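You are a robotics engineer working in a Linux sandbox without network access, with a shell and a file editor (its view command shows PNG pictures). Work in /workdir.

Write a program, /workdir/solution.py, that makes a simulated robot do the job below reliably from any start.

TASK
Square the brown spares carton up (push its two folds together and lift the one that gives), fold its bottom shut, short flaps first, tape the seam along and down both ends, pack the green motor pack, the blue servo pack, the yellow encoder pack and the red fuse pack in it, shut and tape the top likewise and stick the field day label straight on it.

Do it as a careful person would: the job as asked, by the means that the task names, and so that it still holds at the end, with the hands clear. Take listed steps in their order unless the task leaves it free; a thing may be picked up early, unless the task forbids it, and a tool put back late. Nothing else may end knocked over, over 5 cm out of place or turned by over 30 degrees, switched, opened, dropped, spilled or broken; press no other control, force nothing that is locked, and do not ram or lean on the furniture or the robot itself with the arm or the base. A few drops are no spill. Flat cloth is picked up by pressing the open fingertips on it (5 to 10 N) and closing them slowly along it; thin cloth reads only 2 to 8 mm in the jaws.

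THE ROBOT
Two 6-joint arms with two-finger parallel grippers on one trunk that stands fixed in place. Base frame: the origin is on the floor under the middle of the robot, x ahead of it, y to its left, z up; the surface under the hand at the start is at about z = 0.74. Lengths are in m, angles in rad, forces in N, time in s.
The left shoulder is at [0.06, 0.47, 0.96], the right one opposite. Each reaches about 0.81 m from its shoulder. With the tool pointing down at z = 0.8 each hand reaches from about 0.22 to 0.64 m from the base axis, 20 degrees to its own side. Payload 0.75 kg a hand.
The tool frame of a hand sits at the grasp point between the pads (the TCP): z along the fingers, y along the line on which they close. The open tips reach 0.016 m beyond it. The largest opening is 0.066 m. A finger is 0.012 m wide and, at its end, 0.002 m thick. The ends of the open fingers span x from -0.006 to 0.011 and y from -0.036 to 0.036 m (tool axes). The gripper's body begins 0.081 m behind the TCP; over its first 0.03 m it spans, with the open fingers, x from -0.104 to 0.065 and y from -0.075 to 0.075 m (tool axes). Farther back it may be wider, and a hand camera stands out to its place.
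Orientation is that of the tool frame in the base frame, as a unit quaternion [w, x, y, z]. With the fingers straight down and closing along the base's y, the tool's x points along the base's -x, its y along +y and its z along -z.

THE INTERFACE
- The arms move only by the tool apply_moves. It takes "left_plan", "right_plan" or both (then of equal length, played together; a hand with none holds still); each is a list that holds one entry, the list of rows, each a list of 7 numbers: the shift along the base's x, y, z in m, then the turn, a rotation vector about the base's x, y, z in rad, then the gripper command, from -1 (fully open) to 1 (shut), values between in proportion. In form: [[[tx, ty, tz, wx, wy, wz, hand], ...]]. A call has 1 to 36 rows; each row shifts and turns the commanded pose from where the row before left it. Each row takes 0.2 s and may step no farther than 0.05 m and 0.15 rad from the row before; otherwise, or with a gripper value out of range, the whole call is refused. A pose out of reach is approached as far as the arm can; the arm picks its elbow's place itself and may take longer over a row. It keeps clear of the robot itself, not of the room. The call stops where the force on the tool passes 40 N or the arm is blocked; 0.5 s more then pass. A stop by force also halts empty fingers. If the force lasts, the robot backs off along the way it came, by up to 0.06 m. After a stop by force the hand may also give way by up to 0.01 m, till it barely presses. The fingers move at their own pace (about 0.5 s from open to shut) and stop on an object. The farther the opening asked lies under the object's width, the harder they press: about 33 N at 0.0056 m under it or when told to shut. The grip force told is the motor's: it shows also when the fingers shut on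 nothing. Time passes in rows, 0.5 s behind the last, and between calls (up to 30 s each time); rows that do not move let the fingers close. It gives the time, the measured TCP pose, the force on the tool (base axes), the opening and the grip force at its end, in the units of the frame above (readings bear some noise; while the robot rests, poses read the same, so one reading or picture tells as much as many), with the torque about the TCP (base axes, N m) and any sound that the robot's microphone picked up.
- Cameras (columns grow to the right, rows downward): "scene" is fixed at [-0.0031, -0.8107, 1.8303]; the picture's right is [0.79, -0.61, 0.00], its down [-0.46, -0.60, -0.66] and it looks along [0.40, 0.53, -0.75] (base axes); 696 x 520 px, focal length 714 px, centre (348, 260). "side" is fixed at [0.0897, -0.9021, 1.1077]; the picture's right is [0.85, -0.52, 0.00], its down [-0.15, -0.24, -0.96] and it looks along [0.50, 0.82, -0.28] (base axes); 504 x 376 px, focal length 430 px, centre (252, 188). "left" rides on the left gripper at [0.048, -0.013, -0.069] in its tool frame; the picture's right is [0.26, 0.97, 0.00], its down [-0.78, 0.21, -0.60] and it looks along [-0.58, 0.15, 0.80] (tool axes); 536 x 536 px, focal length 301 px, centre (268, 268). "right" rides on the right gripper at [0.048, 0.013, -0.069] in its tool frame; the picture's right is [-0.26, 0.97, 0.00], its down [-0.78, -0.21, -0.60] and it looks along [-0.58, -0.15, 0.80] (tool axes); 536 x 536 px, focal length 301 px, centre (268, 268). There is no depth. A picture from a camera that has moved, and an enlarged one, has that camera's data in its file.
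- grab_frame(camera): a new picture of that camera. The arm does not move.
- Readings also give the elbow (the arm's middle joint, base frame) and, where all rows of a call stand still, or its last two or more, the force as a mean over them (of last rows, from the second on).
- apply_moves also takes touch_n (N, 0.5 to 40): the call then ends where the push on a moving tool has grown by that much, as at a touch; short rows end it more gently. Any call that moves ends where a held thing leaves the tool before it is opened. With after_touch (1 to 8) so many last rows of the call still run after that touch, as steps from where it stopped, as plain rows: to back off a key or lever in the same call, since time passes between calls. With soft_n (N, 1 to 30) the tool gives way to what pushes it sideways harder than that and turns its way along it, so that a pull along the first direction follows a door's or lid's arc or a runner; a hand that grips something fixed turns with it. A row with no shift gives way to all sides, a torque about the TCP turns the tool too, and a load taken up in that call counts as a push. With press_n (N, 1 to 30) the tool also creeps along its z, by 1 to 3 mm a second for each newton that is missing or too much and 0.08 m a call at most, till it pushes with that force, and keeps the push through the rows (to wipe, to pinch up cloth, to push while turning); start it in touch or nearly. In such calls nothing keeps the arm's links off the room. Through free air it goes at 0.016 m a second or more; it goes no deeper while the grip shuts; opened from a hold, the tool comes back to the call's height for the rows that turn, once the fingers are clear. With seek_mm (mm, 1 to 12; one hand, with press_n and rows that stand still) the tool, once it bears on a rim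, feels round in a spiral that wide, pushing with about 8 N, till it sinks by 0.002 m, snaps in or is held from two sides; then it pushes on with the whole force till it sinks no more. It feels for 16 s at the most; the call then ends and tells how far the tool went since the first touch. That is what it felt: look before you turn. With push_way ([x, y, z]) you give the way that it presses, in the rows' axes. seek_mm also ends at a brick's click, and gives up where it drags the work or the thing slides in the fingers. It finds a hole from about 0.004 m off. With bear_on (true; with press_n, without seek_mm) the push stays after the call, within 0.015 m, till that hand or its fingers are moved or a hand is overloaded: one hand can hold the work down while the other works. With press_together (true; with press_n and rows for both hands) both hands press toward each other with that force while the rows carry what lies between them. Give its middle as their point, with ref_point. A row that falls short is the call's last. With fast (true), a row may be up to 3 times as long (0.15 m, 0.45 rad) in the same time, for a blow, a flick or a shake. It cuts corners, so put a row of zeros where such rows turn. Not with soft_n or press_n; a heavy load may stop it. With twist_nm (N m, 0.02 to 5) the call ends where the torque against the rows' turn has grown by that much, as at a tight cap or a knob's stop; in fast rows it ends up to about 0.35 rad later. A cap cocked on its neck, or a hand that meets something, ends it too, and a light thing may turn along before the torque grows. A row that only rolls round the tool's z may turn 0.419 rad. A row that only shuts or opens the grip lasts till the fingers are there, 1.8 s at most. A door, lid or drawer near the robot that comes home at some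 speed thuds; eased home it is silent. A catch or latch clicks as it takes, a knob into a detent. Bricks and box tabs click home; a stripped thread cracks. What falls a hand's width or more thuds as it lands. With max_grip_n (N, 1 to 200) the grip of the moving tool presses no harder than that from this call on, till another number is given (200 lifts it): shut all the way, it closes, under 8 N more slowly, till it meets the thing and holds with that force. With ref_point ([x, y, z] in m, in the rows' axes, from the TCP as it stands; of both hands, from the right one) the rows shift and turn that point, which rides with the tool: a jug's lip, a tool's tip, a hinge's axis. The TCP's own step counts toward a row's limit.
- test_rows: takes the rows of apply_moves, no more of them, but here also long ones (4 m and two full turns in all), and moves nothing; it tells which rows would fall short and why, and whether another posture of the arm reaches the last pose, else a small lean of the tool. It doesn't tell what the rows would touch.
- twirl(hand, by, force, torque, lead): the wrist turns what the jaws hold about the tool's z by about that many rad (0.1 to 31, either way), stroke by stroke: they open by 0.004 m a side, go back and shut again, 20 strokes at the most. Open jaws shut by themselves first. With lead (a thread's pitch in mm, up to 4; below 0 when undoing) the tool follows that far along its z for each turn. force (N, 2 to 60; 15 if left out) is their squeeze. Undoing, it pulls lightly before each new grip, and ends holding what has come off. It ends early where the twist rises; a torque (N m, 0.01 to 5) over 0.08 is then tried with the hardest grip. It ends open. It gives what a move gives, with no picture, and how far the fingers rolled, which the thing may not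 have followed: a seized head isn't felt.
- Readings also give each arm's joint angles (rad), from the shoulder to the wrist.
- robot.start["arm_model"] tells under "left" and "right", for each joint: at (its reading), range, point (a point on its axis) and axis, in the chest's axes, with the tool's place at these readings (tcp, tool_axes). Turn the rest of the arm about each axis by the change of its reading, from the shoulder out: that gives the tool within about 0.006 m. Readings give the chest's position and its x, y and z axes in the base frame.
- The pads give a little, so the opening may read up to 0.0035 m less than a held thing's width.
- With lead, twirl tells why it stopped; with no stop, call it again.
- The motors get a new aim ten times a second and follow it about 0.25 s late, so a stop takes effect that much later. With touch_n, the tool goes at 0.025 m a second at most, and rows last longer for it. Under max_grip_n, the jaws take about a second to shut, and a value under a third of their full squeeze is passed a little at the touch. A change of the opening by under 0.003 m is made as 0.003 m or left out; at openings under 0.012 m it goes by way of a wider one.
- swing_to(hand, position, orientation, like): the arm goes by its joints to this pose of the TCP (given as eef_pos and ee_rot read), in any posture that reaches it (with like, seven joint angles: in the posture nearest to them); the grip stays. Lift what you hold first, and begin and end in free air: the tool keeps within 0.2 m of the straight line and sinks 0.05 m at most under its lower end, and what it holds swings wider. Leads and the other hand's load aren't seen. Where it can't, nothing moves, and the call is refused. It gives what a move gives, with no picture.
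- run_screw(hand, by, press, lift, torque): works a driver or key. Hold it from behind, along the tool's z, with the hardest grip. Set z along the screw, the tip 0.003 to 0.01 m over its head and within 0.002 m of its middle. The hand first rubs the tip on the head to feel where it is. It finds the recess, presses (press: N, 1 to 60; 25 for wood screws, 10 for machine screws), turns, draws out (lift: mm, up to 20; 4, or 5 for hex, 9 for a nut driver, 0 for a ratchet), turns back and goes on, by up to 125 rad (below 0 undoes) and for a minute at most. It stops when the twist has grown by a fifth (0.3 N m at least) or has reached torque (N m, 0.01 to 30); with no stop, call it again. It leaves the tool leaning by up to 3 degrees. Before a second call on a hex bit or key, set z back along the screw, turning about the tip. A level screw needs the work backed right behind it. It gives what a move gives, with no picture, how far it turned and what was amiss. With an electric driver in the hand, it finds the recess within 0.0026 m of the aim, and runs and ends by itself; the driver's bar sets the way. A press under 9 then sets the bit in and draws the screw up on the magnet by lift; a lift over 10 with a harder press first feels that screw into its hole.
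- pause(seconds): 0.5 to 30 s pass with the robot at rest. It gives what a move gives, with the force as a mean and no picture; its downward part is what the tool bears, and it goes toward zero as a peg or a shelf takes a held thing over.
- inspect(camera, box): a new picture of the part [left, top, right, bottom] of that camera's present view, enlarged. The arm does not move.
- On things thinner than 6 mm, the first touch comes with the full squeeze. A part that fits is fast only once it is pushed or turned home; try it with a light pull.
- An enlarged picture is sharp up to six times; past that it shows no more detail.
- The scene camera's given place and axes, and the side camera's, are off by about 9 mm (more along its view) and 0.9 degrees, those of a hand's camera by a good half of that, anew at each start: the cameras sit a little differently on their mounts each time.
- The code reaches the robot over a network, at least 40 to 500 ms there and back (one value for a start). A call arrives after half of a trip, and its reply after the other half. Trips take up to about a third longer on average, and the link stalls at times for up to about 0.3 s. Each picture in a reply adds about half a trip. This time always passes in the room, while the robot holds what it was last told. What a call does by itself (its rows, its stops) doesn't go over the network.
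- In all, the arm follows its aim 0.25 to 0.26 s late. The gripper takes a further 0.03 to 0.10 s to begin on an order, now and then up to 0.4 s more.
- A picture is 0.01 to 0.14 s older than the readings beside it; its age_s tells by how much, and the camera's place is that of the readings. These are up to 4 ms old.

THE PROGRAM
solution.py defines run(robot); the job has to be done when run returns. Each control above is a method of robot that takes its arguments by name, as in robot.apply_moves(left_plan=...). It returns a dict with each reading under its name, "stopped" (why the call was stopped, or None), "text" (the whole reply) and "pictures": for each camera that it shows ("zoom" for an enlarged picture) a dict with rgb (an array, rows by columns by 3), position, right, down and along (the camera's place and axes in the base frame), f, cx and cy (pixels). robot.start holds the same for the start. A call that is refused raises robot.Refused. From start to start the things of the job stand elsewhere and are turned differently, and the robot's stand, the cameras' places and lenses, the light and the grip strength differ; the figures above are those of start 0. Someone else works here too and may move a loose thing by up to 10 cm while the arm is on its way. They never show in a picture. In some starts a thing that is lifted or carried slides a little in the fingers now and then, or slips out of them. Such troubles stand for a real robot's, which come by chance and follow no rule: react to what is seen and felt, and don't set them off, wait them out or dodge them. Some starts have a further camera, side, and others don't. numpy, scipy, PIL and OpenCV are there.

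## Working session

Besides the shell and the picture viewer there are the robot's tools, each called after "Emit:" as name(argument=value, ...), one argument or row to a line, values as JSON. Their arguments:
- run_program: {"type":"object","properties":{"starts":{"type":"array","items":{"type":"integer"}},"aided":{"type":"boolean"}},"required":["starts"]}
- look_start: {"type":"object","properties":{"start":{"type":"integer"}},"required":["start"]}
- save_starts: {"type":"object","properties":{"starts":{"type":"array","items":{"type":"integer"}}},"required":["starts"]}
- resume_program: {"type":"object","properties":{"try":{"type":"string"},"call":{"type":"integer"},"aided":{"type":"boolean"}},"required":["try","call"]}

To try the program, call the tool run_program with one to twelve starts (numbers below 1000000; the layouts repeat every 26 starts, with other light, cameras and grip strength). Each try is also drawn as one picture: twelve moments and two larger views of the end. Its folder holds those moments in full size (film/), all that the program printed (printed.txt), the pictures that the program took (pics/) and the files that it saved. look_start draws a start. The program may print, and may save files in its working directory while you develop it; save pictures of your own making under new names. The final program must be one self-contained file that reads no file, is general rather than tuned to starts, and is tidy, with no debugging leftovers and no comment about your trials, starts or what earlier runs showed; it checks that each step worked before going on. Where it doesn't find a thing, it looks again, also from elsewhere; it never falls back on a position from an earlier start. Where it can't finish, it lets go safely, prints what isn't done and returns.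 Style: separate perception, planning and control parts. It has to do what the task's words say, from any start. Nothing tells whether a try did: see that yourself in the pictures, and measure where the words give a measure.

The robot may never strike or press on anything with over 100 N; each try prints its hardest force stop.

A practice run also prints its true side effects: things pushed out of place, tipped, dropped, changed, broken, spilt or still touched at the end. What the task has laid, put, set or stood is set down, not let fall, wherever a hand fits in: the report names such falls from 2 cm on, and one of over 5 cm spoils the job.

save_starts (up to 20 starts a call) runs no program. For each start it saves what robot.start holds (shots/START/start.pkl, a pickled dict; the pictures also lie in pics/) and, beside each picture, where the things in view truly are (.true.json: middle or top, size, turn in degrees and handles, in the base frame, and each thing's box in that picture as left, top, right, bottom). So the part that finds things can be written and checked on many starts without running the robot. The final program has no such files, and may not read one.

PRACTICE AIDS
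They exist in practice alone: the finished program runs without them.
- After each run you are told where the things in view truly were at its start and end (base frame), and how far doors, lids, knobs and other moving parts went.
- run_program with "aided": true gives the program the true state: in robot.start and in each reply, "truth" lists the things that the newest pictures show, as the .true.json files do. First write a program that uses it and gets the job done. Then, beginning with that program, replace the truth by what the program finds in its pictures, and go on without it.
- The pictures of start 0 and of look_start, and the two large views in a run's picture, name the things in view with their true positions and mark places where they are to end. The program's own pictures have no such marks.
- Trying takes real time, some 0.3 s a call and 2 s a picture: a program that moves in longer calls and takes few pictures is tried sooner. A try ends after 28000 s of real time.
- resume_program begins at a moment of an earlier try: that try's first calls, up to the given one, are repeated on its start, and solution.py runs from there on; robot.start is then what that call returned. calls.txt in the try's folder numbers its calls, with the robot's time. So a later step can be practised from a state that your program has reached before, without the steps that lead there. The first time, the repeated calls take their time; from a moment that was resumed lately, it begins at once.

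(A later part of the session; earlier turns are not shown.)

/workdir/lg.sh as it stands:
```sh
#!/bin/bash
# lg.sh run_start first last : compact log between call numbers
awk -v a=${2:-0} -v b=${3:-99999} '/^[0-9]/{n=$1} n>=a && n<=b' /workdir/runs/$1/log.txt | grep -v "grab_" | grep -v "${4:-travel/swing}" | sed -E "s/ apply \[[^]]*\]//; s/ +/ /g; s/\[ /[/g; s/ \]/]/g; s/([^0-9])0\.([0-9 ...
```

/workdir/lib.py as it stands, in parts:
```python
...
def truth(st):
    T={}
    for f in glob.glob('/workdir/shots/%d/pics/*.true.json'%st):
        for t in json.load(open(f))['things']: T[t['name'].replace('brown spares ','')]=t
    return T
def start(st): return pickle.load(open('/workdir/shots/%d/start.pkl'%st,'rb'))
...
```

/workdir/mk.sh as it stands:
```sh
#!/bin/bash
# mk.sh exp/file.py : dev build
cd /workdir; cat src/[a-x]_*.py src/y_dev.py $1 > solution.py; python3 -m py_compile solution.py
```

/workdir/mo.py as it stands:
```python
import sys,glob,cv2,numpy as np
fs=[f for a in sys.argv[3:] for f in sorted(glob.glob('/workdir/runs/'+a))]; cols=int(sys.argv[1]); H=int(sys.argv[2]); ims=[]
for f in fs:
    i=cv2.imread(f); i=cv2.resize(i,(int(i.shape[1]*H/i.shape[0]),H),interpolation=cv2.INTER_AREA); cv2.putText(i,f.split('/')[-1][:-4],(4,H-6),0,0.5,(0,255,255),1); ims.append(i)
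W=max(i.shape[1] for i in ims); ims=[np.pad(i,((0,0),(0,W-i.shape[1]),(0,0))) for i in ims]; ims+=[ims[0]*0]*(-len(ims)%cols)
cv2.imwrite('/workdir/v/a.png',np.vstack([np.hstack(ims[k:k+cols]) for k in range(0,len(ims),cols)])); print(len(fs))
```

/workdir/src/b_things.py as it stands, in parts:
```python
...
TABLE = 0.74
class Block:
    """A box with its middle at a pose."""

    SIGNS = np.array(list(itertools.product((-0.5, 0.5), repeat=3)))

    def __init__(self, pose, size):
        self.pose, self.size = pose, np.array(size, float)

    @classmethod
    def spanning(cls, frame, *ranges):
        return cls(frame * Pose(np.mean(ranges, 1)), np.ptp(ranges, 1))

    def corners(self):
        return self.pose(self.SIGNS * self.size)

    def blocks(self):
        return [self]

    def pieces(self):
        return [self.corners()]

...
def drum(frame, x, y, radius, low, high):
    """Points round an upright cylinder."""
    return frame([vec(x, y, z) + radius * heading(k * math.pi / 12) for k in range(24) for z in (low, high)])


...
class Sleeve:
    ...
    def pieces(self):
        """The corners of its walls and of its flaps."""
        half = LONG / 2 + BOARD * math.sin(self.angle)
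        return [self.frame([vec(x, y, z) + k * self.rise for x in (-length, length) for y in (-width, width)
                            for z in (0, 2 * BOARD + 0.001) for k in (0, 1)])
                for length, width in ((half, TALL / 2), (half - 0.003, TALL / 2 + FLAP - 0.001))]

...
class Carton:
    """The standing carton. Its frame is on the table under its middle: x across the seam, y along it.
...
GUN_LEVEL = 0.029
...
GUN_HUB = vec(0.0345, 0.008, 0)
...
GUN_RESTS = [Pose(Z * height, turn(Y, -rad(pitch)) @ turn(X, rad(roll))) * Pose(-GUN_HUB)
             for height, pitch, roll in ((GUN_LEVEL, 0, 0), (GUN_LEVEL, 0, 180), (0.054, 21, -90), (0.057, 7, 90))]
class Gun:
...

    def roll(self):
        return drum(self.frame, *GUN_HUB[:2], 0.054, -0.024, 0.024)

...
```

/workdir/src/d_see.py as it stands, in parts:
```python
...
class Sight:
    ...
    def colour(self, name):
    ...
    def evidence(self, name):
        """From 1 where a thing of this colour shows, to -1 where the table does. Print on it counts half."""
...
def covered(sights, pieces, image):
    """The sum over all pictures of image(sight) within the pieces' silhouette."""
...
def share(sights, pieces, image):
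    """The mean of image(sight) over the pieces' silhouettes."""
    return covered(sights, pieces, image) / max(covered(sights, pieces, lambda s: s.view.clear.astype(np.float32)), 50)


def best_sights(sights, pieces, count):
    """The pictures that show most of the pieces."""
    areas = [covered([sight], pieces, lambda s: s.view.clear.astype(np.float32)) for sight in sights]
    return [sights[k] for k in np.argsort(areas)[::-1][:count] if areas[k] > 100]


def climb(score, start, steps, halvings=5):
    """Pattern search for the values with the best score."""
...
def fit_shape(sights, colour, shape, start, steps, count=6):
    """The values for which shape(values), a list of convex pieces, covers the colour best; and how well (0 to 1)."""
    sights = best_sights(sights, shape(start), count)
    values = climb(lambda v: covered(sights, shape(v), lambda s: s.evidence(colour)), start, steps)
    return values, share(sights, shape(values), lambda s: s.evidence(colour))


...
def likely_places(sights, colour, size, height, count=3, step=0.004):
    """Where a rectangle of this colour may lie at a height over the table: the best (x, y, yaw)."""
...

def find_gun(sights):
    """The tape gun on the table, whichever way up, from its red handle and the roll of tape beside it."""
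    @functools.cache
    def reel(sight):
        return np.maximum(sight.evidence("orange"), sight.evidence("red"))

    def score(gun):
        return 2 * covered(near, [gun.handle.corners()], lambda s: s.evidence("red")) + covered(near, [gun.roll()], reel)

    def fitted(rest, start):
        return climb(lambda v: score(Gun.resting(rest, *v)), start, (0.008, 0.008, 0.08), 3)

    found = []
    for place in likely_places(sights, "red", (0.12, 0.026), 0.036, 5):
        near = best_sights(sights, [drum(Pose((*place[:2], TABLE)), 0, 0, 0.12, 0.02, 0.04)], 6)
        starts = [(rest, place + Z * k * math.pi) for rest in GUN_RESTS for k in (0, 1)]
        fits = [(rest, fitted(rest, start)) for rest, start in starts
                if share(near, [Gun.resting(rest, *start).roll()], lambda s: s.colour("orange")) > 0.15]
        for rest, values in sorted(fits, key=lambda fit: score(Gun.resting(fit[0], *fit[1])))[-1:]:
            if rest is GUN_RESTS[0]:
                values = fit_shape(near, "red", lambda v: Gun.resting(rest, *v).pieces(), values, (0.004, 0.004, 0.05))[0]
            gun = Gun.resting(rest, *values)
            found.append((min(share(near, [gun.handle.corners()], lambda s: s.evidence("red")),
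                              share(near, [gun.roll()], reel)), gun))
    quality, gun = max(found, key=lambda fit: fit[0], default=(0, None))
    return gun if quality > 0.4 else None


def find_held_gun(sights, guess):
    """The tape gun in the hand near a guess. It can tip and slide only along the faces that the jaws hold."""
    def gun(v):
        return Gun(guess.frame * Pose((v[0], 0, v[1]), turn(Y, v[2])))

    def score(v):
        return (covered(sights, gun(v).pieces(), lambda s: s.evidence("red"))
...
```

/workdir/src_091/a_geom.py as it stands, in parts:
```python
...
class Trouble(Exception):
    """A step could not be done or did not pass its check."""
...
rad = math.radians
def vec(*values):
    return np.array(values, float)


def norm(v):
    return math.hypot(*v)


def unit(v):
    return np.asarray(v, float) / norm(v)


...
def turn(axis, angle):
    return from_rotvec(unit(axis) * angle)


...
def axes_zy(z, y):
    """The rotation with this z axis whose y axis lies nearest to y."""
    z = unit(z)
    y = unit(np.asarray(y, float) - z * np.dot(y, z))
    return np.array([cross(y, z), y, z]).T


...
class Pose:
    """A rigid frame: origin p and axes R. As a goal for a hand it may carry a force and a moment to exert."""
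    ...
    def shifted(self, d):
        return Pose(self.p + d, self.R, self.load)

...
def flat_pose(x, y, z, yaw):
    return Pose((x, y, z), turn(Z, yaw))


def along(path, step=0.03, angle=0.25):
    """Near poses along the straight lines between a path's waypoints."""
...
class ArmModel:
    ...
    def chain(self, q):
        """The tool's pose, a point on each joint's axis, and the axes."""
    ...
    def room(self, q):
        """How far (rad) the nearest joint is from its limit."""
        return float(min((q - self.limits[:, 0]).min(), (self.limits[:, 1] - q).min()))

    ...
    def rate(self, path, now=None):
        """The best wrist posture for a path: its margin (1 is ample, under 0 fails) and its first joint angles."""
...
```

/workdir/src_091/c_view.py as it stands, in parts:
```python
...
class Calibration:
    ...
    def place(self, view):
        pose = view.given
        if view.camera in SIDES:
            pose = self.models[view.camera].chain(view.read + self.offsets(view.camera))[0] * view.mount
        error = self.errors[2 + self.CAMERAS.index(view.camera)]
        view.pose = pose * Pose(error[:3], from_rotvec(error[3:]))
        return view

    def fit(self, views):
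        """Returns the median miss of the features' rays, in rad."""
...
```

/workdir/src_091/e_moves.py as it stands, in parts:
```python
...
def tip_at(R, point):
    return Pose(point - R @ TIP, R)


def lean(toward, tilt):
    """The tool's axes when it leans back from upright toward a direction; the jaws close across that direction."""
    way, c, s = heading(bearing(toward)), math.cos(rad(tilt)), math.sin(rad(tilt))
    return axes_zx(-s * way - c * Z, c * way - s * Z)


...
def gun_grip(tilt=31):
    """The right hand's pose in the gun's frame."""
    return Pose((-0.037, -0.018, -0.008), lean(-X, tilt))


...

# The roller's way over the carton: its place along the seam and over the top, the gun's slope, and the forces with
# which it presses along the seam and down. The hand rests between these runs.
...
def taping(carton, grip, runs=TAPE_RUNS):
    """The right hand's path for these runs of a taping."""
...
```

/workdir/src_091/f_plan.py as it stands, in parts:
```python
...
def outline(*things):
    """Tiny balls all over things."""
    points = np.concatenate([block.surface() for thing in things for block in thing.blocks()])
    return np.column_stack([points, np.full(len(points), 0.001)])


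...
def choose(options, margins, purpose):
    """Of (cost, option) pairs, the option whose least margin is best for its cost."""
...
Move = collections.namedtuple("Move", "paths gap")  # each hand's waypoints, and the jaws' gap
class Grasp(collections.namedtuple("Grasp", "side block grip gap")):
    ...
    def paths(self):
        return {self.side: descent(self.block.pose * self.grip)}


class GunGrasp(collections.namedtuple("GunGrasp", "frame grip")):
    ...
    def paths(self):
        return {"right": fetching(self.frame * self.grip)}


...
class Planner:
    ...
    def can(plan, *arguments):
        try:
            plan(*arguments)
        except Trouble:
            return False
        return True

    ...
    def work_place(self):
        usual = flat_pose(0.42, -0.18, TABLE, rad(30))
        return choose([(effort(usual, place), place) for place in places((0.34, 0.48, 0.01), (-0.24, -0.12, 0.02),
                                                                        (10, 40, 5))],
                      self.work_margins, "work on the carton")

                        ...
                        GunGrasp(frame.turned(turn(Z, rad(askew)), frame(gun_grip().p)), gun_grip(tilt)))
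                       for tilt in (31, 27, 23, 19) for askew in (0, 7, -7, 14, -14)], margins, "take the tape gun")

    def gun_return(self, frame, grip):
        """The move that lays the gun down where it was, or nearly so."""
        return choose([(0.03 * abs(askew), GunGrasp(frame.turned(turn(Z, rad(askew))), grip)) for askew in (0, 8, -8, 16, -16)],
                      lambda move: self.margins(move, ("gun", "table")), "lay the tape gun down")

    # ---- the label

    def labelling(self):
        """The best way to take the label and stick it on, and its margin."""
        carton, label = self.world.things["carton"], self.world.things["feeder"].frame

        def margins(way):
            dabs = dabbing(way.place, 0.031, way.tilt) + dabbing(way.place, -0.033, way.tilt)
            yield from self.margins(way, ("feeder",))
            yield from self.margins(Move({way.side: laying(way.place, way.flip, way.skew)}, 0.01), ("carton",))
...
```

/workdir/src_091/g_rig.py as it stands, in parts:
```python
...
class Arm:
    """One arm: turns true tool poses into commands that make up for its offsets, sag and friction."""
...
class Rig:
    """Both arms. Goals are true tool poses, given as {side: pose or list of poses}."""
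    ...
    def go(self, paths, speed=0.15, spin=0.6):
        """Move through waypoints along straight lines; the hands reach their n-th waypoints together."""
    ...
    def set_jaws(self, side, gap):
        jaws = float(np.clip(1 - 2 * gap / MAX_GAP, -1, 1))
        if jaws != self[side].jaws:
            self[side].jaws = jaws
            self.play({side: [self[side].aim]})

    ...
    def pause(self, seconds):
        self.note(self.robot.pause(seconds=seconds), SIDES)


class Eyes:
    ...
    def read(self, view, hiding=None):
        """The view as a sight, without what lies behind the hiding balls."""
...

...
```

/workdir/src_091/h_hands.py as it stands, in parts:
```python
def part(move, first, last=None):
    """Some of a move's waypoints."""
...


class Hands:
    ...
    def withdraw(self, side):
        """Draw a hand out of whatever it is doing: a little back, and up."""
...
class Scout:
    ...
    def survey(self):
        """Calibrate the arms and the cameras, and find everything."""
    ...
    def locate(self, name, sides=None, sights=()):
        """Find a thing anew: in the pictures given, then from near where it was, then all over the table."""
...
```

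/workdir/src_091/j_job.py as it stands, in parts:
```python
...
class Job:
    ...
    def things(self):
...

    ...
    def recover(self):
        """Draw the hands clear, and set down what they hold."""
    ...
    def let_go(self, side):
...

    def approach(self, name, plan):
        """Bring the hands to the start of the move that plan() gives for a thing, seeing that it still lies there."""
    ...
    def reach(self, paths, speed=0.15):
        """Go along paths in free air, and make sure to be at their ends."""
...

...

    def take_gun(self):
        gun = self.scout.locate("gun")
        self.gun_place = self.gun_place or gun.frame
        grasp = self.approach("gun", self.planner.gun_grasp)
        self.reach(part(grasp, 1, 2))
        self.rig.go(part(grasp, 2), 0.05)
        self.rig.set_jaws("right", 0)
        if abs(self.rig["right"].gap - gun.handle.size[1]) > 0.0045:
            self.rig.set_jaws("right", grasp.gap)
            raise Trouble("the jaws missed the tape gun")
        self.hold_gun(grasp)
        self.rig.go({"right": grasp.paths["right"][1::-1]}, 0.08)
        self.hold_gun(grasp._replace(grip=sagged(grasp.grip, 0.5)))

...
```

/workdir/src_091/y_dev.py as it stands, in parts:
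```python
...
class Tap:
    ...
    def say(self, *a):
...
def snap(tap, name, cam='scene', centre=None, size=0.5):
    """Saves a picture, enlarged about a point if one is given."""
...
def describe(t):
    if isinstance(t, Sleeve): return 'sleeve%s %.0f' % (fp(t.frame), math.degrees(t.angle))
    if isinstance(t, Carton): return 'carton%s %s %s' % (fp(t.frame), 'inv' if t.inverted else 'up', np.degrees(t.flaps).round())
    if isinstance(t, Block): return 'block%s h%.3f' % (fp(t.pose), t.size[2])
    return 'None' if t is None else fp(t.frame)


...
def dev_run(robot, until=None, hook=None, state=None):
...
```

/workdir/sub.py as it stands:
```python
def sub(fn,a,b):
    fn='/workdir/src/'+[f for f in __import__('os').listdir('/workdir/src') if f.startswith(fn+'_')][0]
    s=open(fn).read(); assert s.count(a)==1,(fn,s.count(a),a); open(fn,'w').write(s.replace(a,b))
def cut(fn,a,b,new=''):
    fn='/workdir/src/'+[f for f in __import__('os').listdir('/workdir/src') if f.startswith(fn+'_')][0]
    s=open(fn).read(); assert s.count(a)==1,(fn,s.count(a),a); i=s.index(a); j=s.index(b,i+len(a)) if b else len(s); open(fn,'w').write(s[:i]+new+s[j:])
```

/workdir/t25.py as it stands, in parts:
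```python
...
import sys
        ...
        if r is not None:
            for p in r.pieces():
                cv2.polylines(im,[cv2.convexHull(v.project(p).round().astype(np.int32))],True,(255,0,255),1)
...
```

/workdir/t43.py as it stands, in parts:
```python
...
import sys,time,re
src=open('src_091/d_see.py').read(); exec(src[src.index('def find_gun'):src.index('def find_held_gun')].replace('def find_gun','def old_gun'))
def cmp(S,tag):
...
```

```bash
cd /workdir && cat > /tmp/ed.py <<'EOF'
from sub import *
cut('b', '''    @classmethod
    def resting(''', "    def roll(self):", "")
cut('d', "def find_gun(sights):", "def find_held_gun", '''def find_gun(sights):
    """The tape gun on the table, whichever way up, from its red handle and the roll of tape beside it."""
    @functools.cache
    def reel(sight):
        return np.maximum(sight.evidence("orange"), sight.evidence("red"))

    def score(gun):
        return 2 * covered(near, [gun.handle.corners()], lambda s: s.evidence("red")) + covered(near, [gun.roll()], reel)

    def fitted(rest, x, y, yaw):
        """The gun that fits best near one whose handle is at this place, if a roll shows there."""
        def gun(v):
            return Gun(flat_pose(*v[:2], TABLE, v[2]) * rest)

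        values = vec(x, y, yaw) - gun((0, 0, yaw)).handle.pose.p * (1, 1, 0)
        if share(near, [gun(values).roll()], lambda s: s.colour("orange")) < 0.15:
            return None
        values = climb(lambda v: score(gun(v)), values, (0.008, 0.008, 0.08), 3)
        if gun(values).up > 0:
            values = fit_shape(near, "red", lambda v: gun(v).pieces(), values, (0.004, 0.004, 0.05))[0]
        return gun(values)

    found = []
    for x, y, yaw in likely_places(sights, "red", (0.12, 0.026), 0.036, 5):
        near = best_sights(sights, [drum(Pose((x, y, TABLE)), 0, 0, 0.12, 0.02, 0.04)], 6)
        guns = [gun for rest in GUN_RESTS for k in (0, math.pi) if (gun := fitted(rest, x, y, yaw + k))]
        for gun in sorted(guns, key=score)[-1:]:
            found.append((min(share(near, [gun.handle.corners()], lambda s: s.evidence("red")),
                              share(near, [gun.roll()], reel)), gun))
    quality, gun = max(found, key=lambda fit: fit[0], default=(0, None))
    return gun if quality > 0.4 else None


''')
sub('e', '''# The roller's way over the carton:''', '''def toppling(gun, way, toward, tilt):
    """Parted fingertips push over the gun that stands on edge."""
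    pose = tip_at(lean(toward, tilt), gun.frame(GUN_HUB) + Z * 0.032)
    return [pose.shifted(way * along + Z * up) for along, up in ((-0.055, 0.1), (-0.055, 0), (0.035, 0), (0.03, 0.1))]


def hoisting(frame, place, sign, tilts, shoulder):
    """The gun is lifted by the end of its handle till it hangs, stood on its roller, and laid down as it should lie.

    It pivots in the jaws. Three poses lead to the grip and two away from it.
    """
    def pose(gun, tilt, x, z):
        return Pose(gun((x, gun_grip().p[1], 0)) + Z * z, turn(gun.R[:, 1], rad(tilt)) @ axes_zy(-Z, sign * gun.R[:, 1]))

    tail, length = -0.135, 0.284
    taken, laid = pose(frame, tilts[0], tail, 0), pose(place, tilts[1], tail, 0)
    out = (taken.p - shoulder) * (1, 1, 0)
    arc = [pose(place, tilts[1], 0.02 - length * math.sin(angle), length * math.cos(angle) - GUN_LEVEL)
           for angle in np.radians((-6, 8, 22, 40, 60))]
    return ([taken.shifted(Z * 0.12), taken.shifted(Z * 0.035), taken,
             taken.shifted(Z * 0.33 - unit(out) * max(norm(out) - 0.45, 0)), arc[0].shifted(Z * 0.075)]
            + arc + [laid, laid.shifted(Z * 0.12)])


# The roller's way over the carton:''')
sub('f', '''    # ---- the label
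''', '''    def gun_toppling(self):
        """The move that pushes the gun over from its edge; so that it comes to lie as it should, if there is room."""
        gun = self.world.things["gun"]
        side_up = gun.frame.R[:, 2]

        def cost(way):
            fallen = outline(gun) + (*way * 0.08, 0)
            return 0.3 * (way @ side_up > 0) + (self.world.room(fallen, ("gun", "table")) < 0) + 2 * (
                fallen[:, 0].mean() < self.world.edge + 0.03)

        return choose([(cost(way) + 0.01 * abs(tilt), Move({"right": toppling(gun, way, k * way, tilt)}, 0.04))
                       for way in (side_up, -side_up) for k in (1, -1) for tilt in (0, 15, -15, 30, -30)],
                      lambda move: self.margins(move, ("gun",)), "push the tape gun over")

    def gun_hoisting(self, place):
        """The move that takes a fallen gun back to its place."""
        frame = self.world.things["gun"].frame

        def margins(move):
            yield from self.margins(move, ("gun",))
            hanging = np.array([(*pose.p - Z * 0.2, 0.06) for pose in along(move.paths["right"][3:5])])
            yield self.world.room(hanging, ("gun",))

        return choose([(0.005 * np.abs(tilts).sum(),
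                        Move({"right": hoisting(frame, place, sign, tilts, self.models["right"].shoulder)}, 0.052))
                       for sign in (1, -1) for tilts in itertools.product((0, 15, -15, 30, -30), (-10, -25, -40))],
                      margins, "put the fallen tape gun back")

    # ---- the label
''')
sub('j', '''    def take_gun(self):
        gun = self.scout.locate("gun")
        self.gun_place = self.gun_place or gun.frame
''', '''    def set_gun_right(self):
        """See that the gun lies so that it can be taken; after a fall it may not."""
        rig, planner = self.rig, self.planner
        for _ in range(4):
            gun = self.scout.locate("gun")
            self.gun_place = self.gun_place or gun.frame
            if gun.up > 0 and planner.can(planner.gun_grasp):
                return
            if gun.up == 0:
                rig.go(part(self.approach("gun", planner.gun_toppling), 1), 0.06)
                continue
            move = self.approach("gun", lambda: planner.gun_hoisting(self.gun_place))
            self.reach(part(move, 1, 3))
            rig.set_jaws("right", gun.handle.size[1])
            rig.go(part(move, 3, -1), 0.06, 0.3)
            rig.set_jaws("right", move.gap)
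            rig.go(part(move, -1))
            self.things["gun"] = Gun(self.gun_place)
        raise Trouble("the tape gun doesn't lie so that it can be taken")

    def take_gun(self):
        self.set_gun_right()
''')
sub('j', 'gun.handle.size[1]) > 0.0045', 'self.things["gun"].handle.size[1]) > 0.0045')
EOF
PYTHONPATH=. python3 /tmp/ed.py; export OMP_NUM_THREADS=1; python3 t43.py b | awk '{printf "%s;", $0}' | sed 's/_start//g; s/ \+/ /g'; grep -n "def rate" -A32 src/a_geom.py; python3 - <<'EOF'
exec(open('/workdir/lib.py').read())
print(Arm('right',start(0)).model.ranges)
EOF
grep -h "take_gun/set_jaws" runs/085*/log.txt | grep -o "g[0-9]*$" | xargs
```

```text
0638/f_296_ 1 [-0.6 -1.1 0. ] -0.5 deg 0.4s q 0.91 0.81;0638/f_320_ 1 [0.4 2.7 0. ] 1.6 deg 0.3s q 0.91 0.77;0638/f_342_ 1 [0.4 0.5 0. ] 0.3 deg 0.3s q 0.91 0.80;0638/f_366_ 1 [ 0.2 -0.1 0. ] -0.1 deg 0.4s q 0.91 0.79;0638/f_390_ 1 [-0.4 0.3 0. ] 0.2 deg 0.3s q 0.90 0.79;0738/f_317_ 1 [-0.4 -0.8 0. ] -0.9 deg 0.3s q 0.90 0.82;0798/f_661_ 1 [ 0.6 -2.6 0. ] -1.5 deg 0.4s q 0.91 0.83;0852/f_234_ 1 [-0.4 -1.3 0. ] -0.8 deg 0.3s q 0.93 0.74;0853/f_312_ 1 [ 0. -0.7 0. ] -0.3 deg 0.4s q 0.89 0.74;0853/f_631_ 1 [-0.8 1.3 0. ] 0.7 deg 0.4s q 0.90 0.70;0854/f_305_ 1 [-0.2 0.2 0. ] 0.5 deg 0.4s q 0.93 0.77;0856/f_278_ 1 [-0.6 -1.6 0. ] -0.9 deg 0.5s q 0.91 0.75;0856/f_592_ 1 [0.6 1.4 0. ] 0.8 deg 0.3s q 0.90 0.76;0857/f_256_ 1 [-0.5 0.3 0. ] 0.0 deg 0.4s q 0.95 0.78;0857/f_602_ 1 [-0.2 0.6 0. ] 0.3 deg 0.5s q 0.94 0.78;0859/f_290_ 1 [ 1.1 -1.3 0. ] -0.8 deg 0.4s q 0.91 0.80;0859/f_724_ 1 [0.3 0.2 0. ] 0.1 deg 0.3s q 0.90 0.78;225:    def rate(self, path, now=None):
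226-        """The best wrist posture for a path: its margin (1 is ample, under 0 fails) and its first joint angles."""
227-        slack = self.upper + self.fore - max(norm(p.p - self.hand * p.R[:, 2] - self.shoulder) for p in path)
228-        if slack < 0.005:
229-            return -1.0 + slack, None
230-        poses, best = along(path, 0.05), (False, -1.0, None)
231-        for first in self.solve(poses[0]):
232-            track = self.follow(poses, first)
233-            if track is not None:
234-                margin = min((self.room(track) - 0.05) / 0.2, (np.abs(track[:, 4]).min() - 0.1) / 0.2,
235-                             (slack - 0.005) / 0.025)
236-                kept = now is not None and margin > 0.3 and now[4] * first[4] > 0
237-                best = max(best, (kept, margin, first), key=lambda option: option[:2])
238-        return best[1:]
239-
240-    def give(self, q, load):
241-        """How far beyond q the joints have to aim to bear the arm's weight and exert the load."""
242-        tool, points, axes = self.chain(q)
243-        weight = np.zeros(6)
244-        for mass, centre, n in ((0.8, points[1:3].mean(0), 2), (0.75, points[[2, 4]].mean(0), 3),
245-                                (0.75, points[4] + 0.09 * tool.R[:, 2], 6)):
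246-            weight[:n] += (np.cross(centre - points[:n], -9.81 * mass * Z) * axes[:n]).sum(1)
247-        torque = ((np.cross(tool.p - points, load[:3]) + load[3:]) * axes).sum(1)
248-        return torque / JOINT_STIFFNESS - JOINT_SAG * weight
[[-3.054  3.054]
 [-1.815  1.222]
 [ 0.035  3.107]
 [-3.054  3.054]
 [-1.833  2.199]
 [-3.054  3.054]]
g22 g22 g22 g22 g22 g22 g22 g22 g22 g22
```

```bash
cd /workdir && cat > exp/q5.py <<'EOF'
def hook(job,tap):
    rig=job.rig; st=int(os.getcwd().split('start')[-1])
    job.scout.survey(); job.work=job.planner.work_place(); job.things['carton']=Carton(job.work,True,np.radians((90,90,50,50)))
    def tell(tag):
        snap(tap,tag,'scene',vec(0.47,-0.6,0.8),0.75); t=tap.truth['red tape gun']; tap.say(tag,'TRUE',t['centre'],t['handles'],t.get('yaw'),t.get('tilt'))
    go=Rig.go
    def mygo(self,paths,speed=0.15,spin=0.6):
        if spin==0.3:
            for a,b in ((0,1),(1,2),(2,4),(4,6),(6,9)): go(self,{'right':paths['right'][a:b]},speed,spin); tell('h%d'%b)
        else: go(self,paths,speed,spin)
    Rig.go=mygo
    for k,t in enumerate({8:(0.4,0.6,0.3),2:(0.5,0.35,0.7)}.get(st,(0.45,0.3,0.6))):
        try:
            job.take_gun()
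            arm=rig['right']; path=taping(job.carton,job.in_hand[1].grip); goal=arm.model.rate(path,arm.aimed)[1]
            rig.go({'right':arm.aim.shifted(Z*0.08)})
            q0=arm.aimed; P=arm.model.chain(q0+t*(goal-q0))[0]
            rig.go({'right':Pose(arm.aim.p+vec(0,0.05,0),P.R)},0.1,0.4)
            job.let_go('right'); rig.set_jaws('right',0.06); rig.pause(1); job.hands.withdraw('right'); tell('fell%d'%k)
            job.set_gun_right(); tell('right%d'%k)
        except job.troubles as e:
            print(k,e); tell('trouble'); job.recover()
    return True
def run(robot):
    dev_run(robot, hook=hook)
EOF
sed -i "s/return 'None' if t is None else fp(t.frame)/return 'None' if t is None else fp(t.frame) + (' up%d z%s' % (t.up, t.frame.R[:, 1].round(1)) if isinstance(t, Gun) else '')/" src/y_dev.py; ./mk.sh exp/q5.py
```

```text
(no output)
```

Emit:
run_program(
  starts=[8,2],
  aided=true,
)

```text
start 8: the program ran to its end; ended at 375 s after 200 calls; force stops 0; side effects: none; picture: runs/092_start8/film.png
truly, at the start (base frame, m): brown spares carton middle [0.383, -0.287, 0.742], turned -7.0 degrees; green motor pack middle [0.329, 0.038, 0.76], turned -167.0 degrees; brown spares carton inside top [0.377, -0.331, 0.818], turned -7.0 degrees; blue servo pack middle [0.58, -0.101, 0.757], turned 53.0 degrees; yellow encoder pack middle [0.421, -0.121, 0.759], turned 109.0 degrees; red fuse pack middle [0.402, 0.117, 0.752], turned 161.0 degrees; field day label middle [0.501, 0.013, 0.815], turned -90.0 degrees; brown spares carton left bottom flap middle [0.337, -0.367, 0.748], turned to 0.0 degrees (shut 90.0, open 0.0); brown spares carton front bottom flap middle [0.371, -0.375, 0.742], turned to 0.0 degrees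 (shut 90.0, open 0.0); brown spares carton left wall middle [0.348, -0.282, 0.748], turned to 2.0 degrees (shut 90.0, open 0.0); brown spares carton back bottom flap middle [0.52, -0.394, 0.751], turned to 0.0 degrees (shut 90.0, open 0.0); brown spares carton back wall middle [0.532, -0.306, 0.751], turned to 178.0 degrees (shut 90.0, open 0.0); brown spares carton left top flap middle [0.359, -0.198, 0.748], turned to 0.0 degrees (shut 90.0, open 0.0); brown spares carton right bottom flap middle [0.555, -0.395, 0.744], turned to -0.0 degrees (shut 90.0, open 0.0); brown spares carton front top flap middle [0.394, -0.199, 0.742], turned to 0.0 degrees (shut 90.0, open 0.0); red tape gun middle [0.433, -0.629, 0.769], turned 15.0 degrees
truly, at the end (base frame, m): brown spares carton middle [0.416, -0.236, 0.742], turned -4.0 degrees; green motor pack middle [0.329, 0.038, 0.76], turned -167.0 degrees; brown spares carton inside top [0.413, -0.28, 0.818], turned -4.0 degrees; blue servo pack middle [0.588, -0.085, 0.757], turned 67.0 degrees; yellow encoder pack middle [0.435, -0.082, 0.759], turned 88.0 degrees; red fuse pack middle [0.402, 0.117, 0.752], turned 161.0 degrees; field day label middle [0.501, 0.013, 0.815], turned -90.0 degrees; red tape gun middle [0.386, -0.373, 0.789], turned -43.0 degrees; parcel tape roll middle [0.53, 0.23, 0.764], turned 90.0 degrees; label feeder middle [0.537, 0.013, 0.777], turned -90.0 degrees; brown spares carton front bottom flap middle [0.41, -0.325, 0.742], turned to -0.0 degrees (shut 90.0, open 0.0); brown spares carton left bottom flap middle [0.375, -0.318, 0.748], turned to 0.4 degrees (shut 90.0, open 0.0); brown spares carton back bottom flap middle [0.559, -0.335, 0.751], turned to 0.0 degrees (shut 90.0,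 open 0.0); brown spares carton right bottom flap middle [0.595, -0.334, 0.744], turned to -0.0 degrees (shut 90.0, open 0.0); brown spares carton left wall middle [0.381, -0.233, 0.748], turned to 2.0 degrees (shut 90.0, open 0.0); brown spares carton back wall middle [0.566, -0.247, 0.751], turned to 178.0 degrees (shut 90.0, open 0.0)
truly, parts that move: brown spares carton left bottom flap turns from 90 (shut) to 0 (open) degrees: 0 at the start, 0 to 0.5 on the way, 0.4 at the end; brown spares carton front bottom flap turns from 90 (shut) to 0 (open) degrees: 0 at the start, -0.1 to 0 on the way, -0 at the end; brown spares carton left wall turns from 90 (shut) to 0 (open) degrees: 2 at the start, 2 to 2 on the way, 2 at the end; brown spares carton back bottom flap turns from 90 (shut) to 0 (open) degrees: 0 at the start, 0 to 0 on the way, 0 at the end; brown spares carton back wall turns from 90 (shut) to 0 (open) degrees: 178 at the start, 178 to 178 on the way, 178 at the end; brown spares carton left top flap turns from 90 (shut) to 0 (open) degrees: 0 at the start, 0 to 0 on the way, 0 at the end; brown spares carton right bottom flap turns from 90 (shut) to 0 (open) degrees: -0 at the start, -0 to -0 on the way, -0 at the end; brown spares carton front top flap turns from 90 (shut) to 0 (open) degrees: 0 at the start, 0 to 0.1 on the way, 0.1 at the end
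1 the tape gun is not to be seen
2 the tape gun is not to be seen

start 2: the program ran to its end; ended at 172 s after 100 calls; force stops 0; side effects: none; picture: runs/092_start2/film.png
truly, at the start (base frame, m): brown spares carton middle [0.419, -0.161, 0.742], turned -74.0 degrees; green motor pack middle [0.448, 0.062, 0.76], turned -99.0 degrees; brown spares carton inside top [0.376, -0.173, 0.818], turned -74.0 degrees; blue servo pack middle [0.48, 0.187, 0.757], turned -167.0 degrees; yellow encoder pack middle [0.461, 0.271, 0.759], turned 45.0 degrees; red fuse pack middle [0.365, 0.214, 0.752], turned -3.0 degrees; field day label middle [0.604, 0.054, 0.815], turned -55.0 degrees; brown spares carton left wall middle [0.409, -0.128, 0.748], turned to 2.0 degrees (shut 90.0, open 0.0); brown spares carton left bottom flap middle [0.327, -0.15, 0.748], turned to 0.0 degrees (shut 90.0, open 0.0); brown spares carton front bottom flap middle [0.333, -0.185, 0.742], turned to 0.0 degrees (shut 90.0, open 0.0); brown spares carton left top flap middle [0.491, -0.105, 0.748], turned to 0.0 degrees (shut 90.0, open 0.0); brown spares carton front top flap middle [0.504, -0.137, 0.742], turned to 0.0 degrees (shut 90.0, open 0.0); brown spares carton back wall middle [0.459, -0.306, 0.751], turned to 178.0 degrees (shut 90.0, open 0.0); brown spares carton back bottom flap middle [0.374, -0.33, 0.751], turned to 0.0 degrees (shut 90.0, open 0.0); brown spares carton back top flap middle [0.545, -0.282, 0.751], turned to 0.0 degrees (shut 90.0, open 0.0); brown spares carton right wall middle [0.469, -0.34, 0.744], turned to 2.0 degrees (shut 90.0, open 0.0)
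truly, at the end (base frame, m): brown spares carton middle [0.386, -0.129, 0.765], turned -64.0 degrees; green motor pack middle [0.448, 0.062, 0.76], turned -99.0 degrees; brown spares carton inside top [0.345, -0.157, 0.84], turned -64.0 degrees; blue servo pack middle [0.48, 0.187, 0.757], turned -167.0 degrees; yellow encoder pack middle [0.461, 0.271, 0.759], turned 45.0 degrees; red fuse pack middle [0.365, 0.214, 0.752], turned -3.0 degrees; field day label middle [0.604, 0.054, 0.815], turned -55.0 degrees; red tape gun middle [0.669, -0.594, 0.783], turned 23.0 degrees; parcel tape roll middle [0.42, -0.72, 0.764], turned 90.0 degrees; parcel tape roll middle [0.64, -0.72, 0.764], turned 90.0 degrees; brown spares carton right bottom flap middle [0.389, -0.332, 0.747], turned to 0.9 degrees (shut 90.0, open 0.0); parcel tape roll middle [0.58, 0.33, 0.764], turned 90.0 degrees; brown spares carton right wall middle [0.465, -0.296, 0.75], turned to 2.0 degrees (shut 90.0, open 0.0); brown spares carton back bottom flap middle [0.37, -0.303, 0.757], turned to -0.5 degrees (shut 90.0, open 0.0); brown spares carton back wall middle [0.45, -0.265, 0.76], turned to 178.0 degrees (shut 90.0, open 0.0); brown spares carton right top flap middle [0.542, -0.259, 0.754], turned to -0.2 degrees (shut 90.0, open 0.0)
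truly, parts that move: brown spares carton left wall turns from 90 (shut) to 0 (open) degrees: 2 at the start, 2 to 2 on the way, 2 at the end; brown spares carton left bottom flap turns from 90 (shut) to 0 (open) degrees: 0 at the start, 0 to 0 on the way, 0 at the end; brown spares carton front bottom flap turns from 90 (shut) to 0 (open) degrees: 0 at the start, 0 to 0 on the way, 0 at the end; brown spares carton left top flap turns from 90 (shut) to 0 (open) degrees: 0 at the start, 0 to 0 on the way, 0 at the end; brown spares carton front top flap turns from 90 (shut) to 0 (open) degrees: 0 at the start, 0 to 0 on the way, 0 at the end; brown spares carton back wall turns from 90 (shut) to 0 (open) degrees: 178 at the start, 178 to 178 on the way, 178 at the end; brown spares carton back bottom flap turns from 90 (shut) to 0 (open) degrees: 0 at the start, -0.5 to 0 on the way, -0.5 at the end; brown spares carton back top flap turns from 90 (shut) to 0 (open) degrees: 0 at the start, 0 to 0.6 on the way, 0.6 at the end
0 there is no room or no reach to push the tape gun over
1 there is no room or no reach to put the fallen tape gun back
2 there is no room or no reach to push the tape gun over
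```

```bash
cd /workdir && for s in 8 2; do grep "^#" runs/092_start$s/log.txt | grep -v "find_pack\|feeder\|flat_c" | sed 's/0\././g' | cut -c1-150; done; python3 mo.py 6 230 "092_start8/s_*.png" "092_start2/s_*.png"
```

```text
# find_gun  (.432 -.631 15.0) up1 z[-.3  1.   . ] 2.0s 
# find_gun  (.430 -.631 15.0) up1 z[-.3  1.   . ] .3s 
# fell0 TRUE [.383, -.605, .769] [[.292, -.577, .769]] -28.0 0
# find_gun  (.381 -.608 -27.4) up1 z[.5 .9 . ] .4s 
# right0 TRUE [.383, -.605, .769] [[.292, -.577, .769]] -28.0 0
# find_gun  (.380 -.608 -28.2) up1 z[.5 .9 . ] .4s 
# fell1 TRUE [.342, -.607, .931] [[.312, -.559, 1.007]] -58.0 90
# find_gun  None .2s 
# find_gun  None .2s 
# find_gun  None .1s 
# find_gun  (.334 -.417 -53.0) up0 z[ .2 -.3 -.9] 1.0s 
# find_gun  None .3s 
# find_gun  None .3s 
# find_gun  None .3s 
# find_gun  None 1.1s 
# TROUBLE the tape gun is not to be seen
# trouble TRUE [.386, -.373, .789] [[.317, -.309, .772]] -43.0 90
# find_gun  None .3s 
# find_gun  None .3s 
# find_gun  None .3s 
# find_gun  None 1.2s 
# TROUBLE the tape gun is not to be seen
# trouble TRUE [.386, -.373, .789] [[.317, -.309, .772]] -43.0 90
# find_gun  (.575 -.551 -6.1) up1 z[.1 1.  . ] 2.0s 
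# find_gun  (.574 -.552 -6.8) up1 z[.1 1.  . ] .3s 
# fell0 TRUE [.569, -.491, .789] [[.521, -.571, .772]] 59.0 90
# find_gun  (.582 -.494 55.9) up0 z[ .2  .3 -.9] .3s 
# find_gun  (.782 -.477 11.6) up0 z[-.1 -.   1. ] .4s 
# trouble TRUE [.622, -.528, .789] [[.552, -.589, .772]] 41.0 90
# find_gun  (.687 -.498 19.1) up-1 z[ .3 -.9  . ] .5s 
# trouble TRUE [.622, -.528, .789] [[.552, -.589, .772]] 41.0 90
# find_gun  (.631 -.532 4.3) up0 z[ .3  .2 -.9] .4s 
# find_gun  None .2s 
# find_gun  (.678 -.600 29.9) up0 z[ .3  .2 -.9] .4s 
# trouble TRUE [.669, -.594, .783] [[.589, -.644, .773]] 23.0 28
9
```

View /workdir/v/a.png

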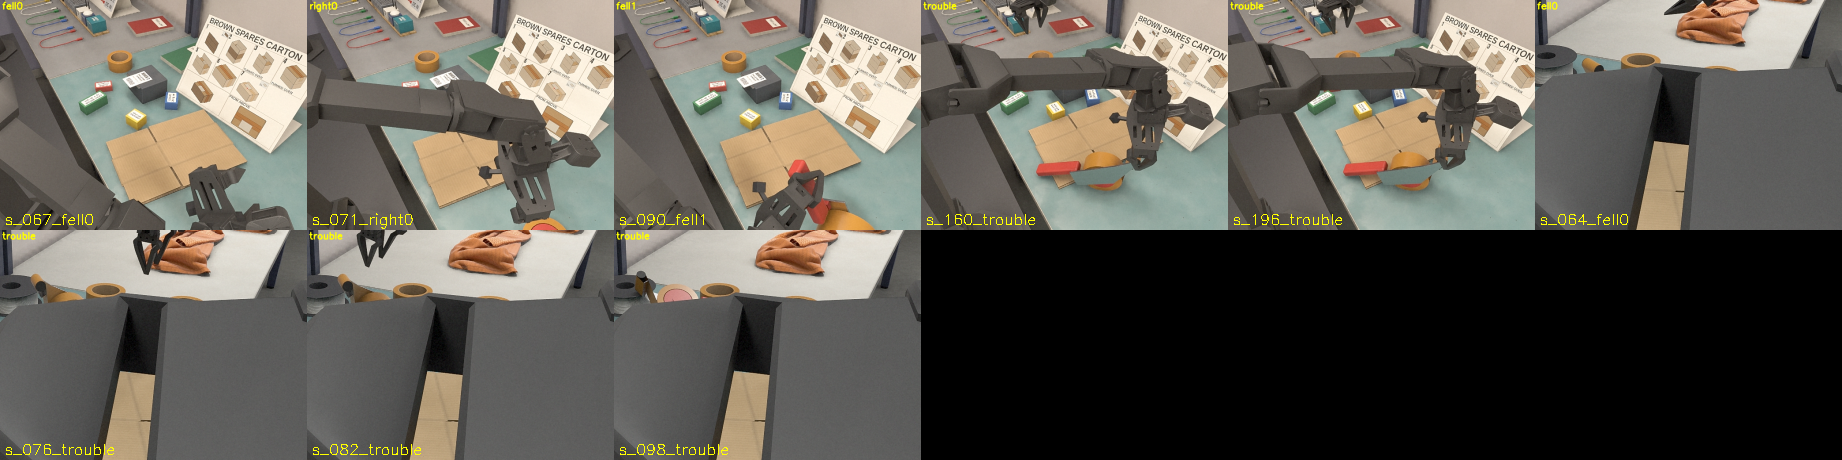

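```bash
cd /workdir && W=150 ./lg.sh 092_start2 56 100 "inspe"; ls runs/092_start2/f_* runs/092_start8/f_* | xargs -n1 basename | xargs; sed -i 's/for p in r.pieces():/for p in r.pieces()+([r.roll()] if isinstance(r,Gun) else []):/' t25.py; python3 t25.py $(ls runs/092_start2/f_*gun.pkl | tail -n +2 | sed 's/.*f_0*\([0-9]*\)_.*/092_start2:\1/')
```

```text
56 98s hook/take_gun/mygo |r p[.532 -.567 .762] e[-2 -2 1] f[-4 1 4] g52
57 100s hook/take_gun/set_jaws |r p[.534 -.566 .763] e[0 -1 2] f[-3 0 4] g22
58 103s hook/take_gun/mygo |r p[.538 -.568 .933] e[3 -2 2] f[1 -1 -7] g22
59 104s dev_run/hook/mygo |r p[.539 -.569 1.014] e[4 -3 3] f[1 -1 -6] g22
60 110s dev_run/hook/mygo |r p[.539 -.516 1.015] e[4 0 4] f[6 0 -4] g22
61 111s dev_run/hook/set_jaws |r p[.535 -.519 1.011] e[0 -3 0] f[0 0 2] g60
62 pause {'seconds': 1} 112s dev_run/hook/pause |l p[.453 .583 1.062] e[0 0 1] f[0 0 0] g66 |r p[.535 -.518 1.011] e[0 -3 0] f[0 0 1] g60
63 swing {'hand': 'right'} 113s withdraw/take_over/jump |r p[.534 -.518 1.01] e[-1 -2 -1] f[-1 0 -1] g60
# fell0 TRUE [.569, -.491, .789] [[.521, -.571, .772]] 59.0 90
65 117s begin/travel/swing |r p[.472 -.532 .972] e[-1 0 0] f[-4 0 -2] g60
66 118s begin/travel/set_jaws |r p[.472 -.533 .972] e[-1 -1 0] f[-4 0 0] g66
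# find_gun (.582 -.494 55.9) up0 z[.2 .3 -.9] .3s 
68 124s begin/travel/swing |r p[.551 -.429 .942] e[1 1 1] f[-4 0 0] g66
69 125s begin/travel/set_jaws |r p[.552 -.43 .943] e[1 1 2] f[-4 0 0] g40
72 131s hook/set_gun_right/mygo |r p[.621 -.476 .936] e[0 2 -5] f[1 0 -2] g40
73 135s begin/travel/swing |r p[.455 -.467 .971] e[2 0 0] f[5 0 1] g40
74 136s begin/travel/set_jaws |r p[.454 -.467 .97] e[1 1 -1] f[4 0 0] g66
# find_gun (.782 -.477 11.6) up0 z[-.1 -0. 1.] .4s 
# trouble TRUE [.622, -.528, .789] [[.552, -.589, .772]] 41.0 90
77 swing {'hand': 'left'} 138s withdraw/take_over/jump |l p[.453 .583 1.062] e[0 0 1] f[0 1 0] g66
78 140s recover/withdraw/mygo |r p[.451 -.467 1.035] e[-1 0 0] f[0 0 -3] g66
79 swing {'hand': 'right'} 141s withdraw/take_over/jump |r p[.452 -.467 1.036] e[0 0 1] f[2 0 1] g66
80 143s begin/travel/swing |r p[.653 -.492 .951] e[0 -1 3] f[-6 0 -1] g66
# find_gun (.687 -.498 19.1) up-1 z[.3 -.9 0.] .5s 
# trouble TRUE [.622, -.528, .789] [[.552, -.589, .772]] 41.0 90
83 swing {'hand': 'left'} 144s withdraw/take_over/jump |l p[.453 .582 1.062] e[0 0 0] f[0 0 1] g66
84 147s recover/withdraw/mygo |r p[.646 -.491 1.036] e[-2 1 2] f[-8 0 -3] g66
85 swing {'hand': 'right'} 148s withdraw/take_over/jump |r p[.647 -.491 1.037] e[-1 1 3] f[3 0 0] g66
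86 149s begin/travel/swing |r p[.587 -.492 .924] e[2 0 -2] f[8 -1 0] g66
# find_gun (.631 -.532 40.3) up0 z[.3 .2 -.9] .4s 
88 154s begin/travel/swing |r p[.616 -.46 .936] e[0 0 -2] f[7 2 0] g66
89 155s begin/travel/set_jaws |r p[.616 -.459 .937] e[0 1 -1] f[7 2 0] g40
92 161s take_gun/set_gun_right/mygo |r p[.669 -.525 .935] e[-1 -1 -4] f[0 0 -3] g40
93 166s begin/travel/swing |r p[.51 -.496 .971] e[0 0 -1] f[5 -1 0] g40
94 167s begin/travel/set_jaws |r p[.509 -.496 .97] e[-1 0 -1] f[4 -1 -1] g66
# find_gun None .2s 
96 169s begin/travel/swing |r p[.522 -.615 1.021] e[-2 0 1] f[-6 2 -2] g66
# find_gun (.678 -.600 29.9) up0 z[.3 .2 -.9] .4s 
# trouble TRUE [.669, -.594, .783] [[.589, -.644, .773]] 23.0 28
99 swing {'hand': 'left'} 171s withdraw/take_over/jump |l p[.453 .582 1.064] e[1 0 2] f[1 0 -1] g66
100 swing {'hand': 'right'} 172s withdraw/take_over/jump |r p[.522 -.615 1.023] e[-2 0 2] f[-2 1 -2] g66
f_050_find_gun.pkl f_067_find_gun.pkl f_075_find_gun.pkl f_081_find_gun.pkl f_087_find_gun.pkl f_095_find_gun.pkl f_097_find_gun.pkl f_050_find_gun.pkl f_070_find_gun.pkl f_073_find_gun.pkl f_093_find_gun.pkl f_095_find_gun.pkl f_097_find_gun.pkl f_130_find_gun.pkl f_132_find_gun.pkl f_134_find_gun.pkl f_166_find_gun.pkl f_168_find_gun.pkl f_170_find_gun.pkl
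```

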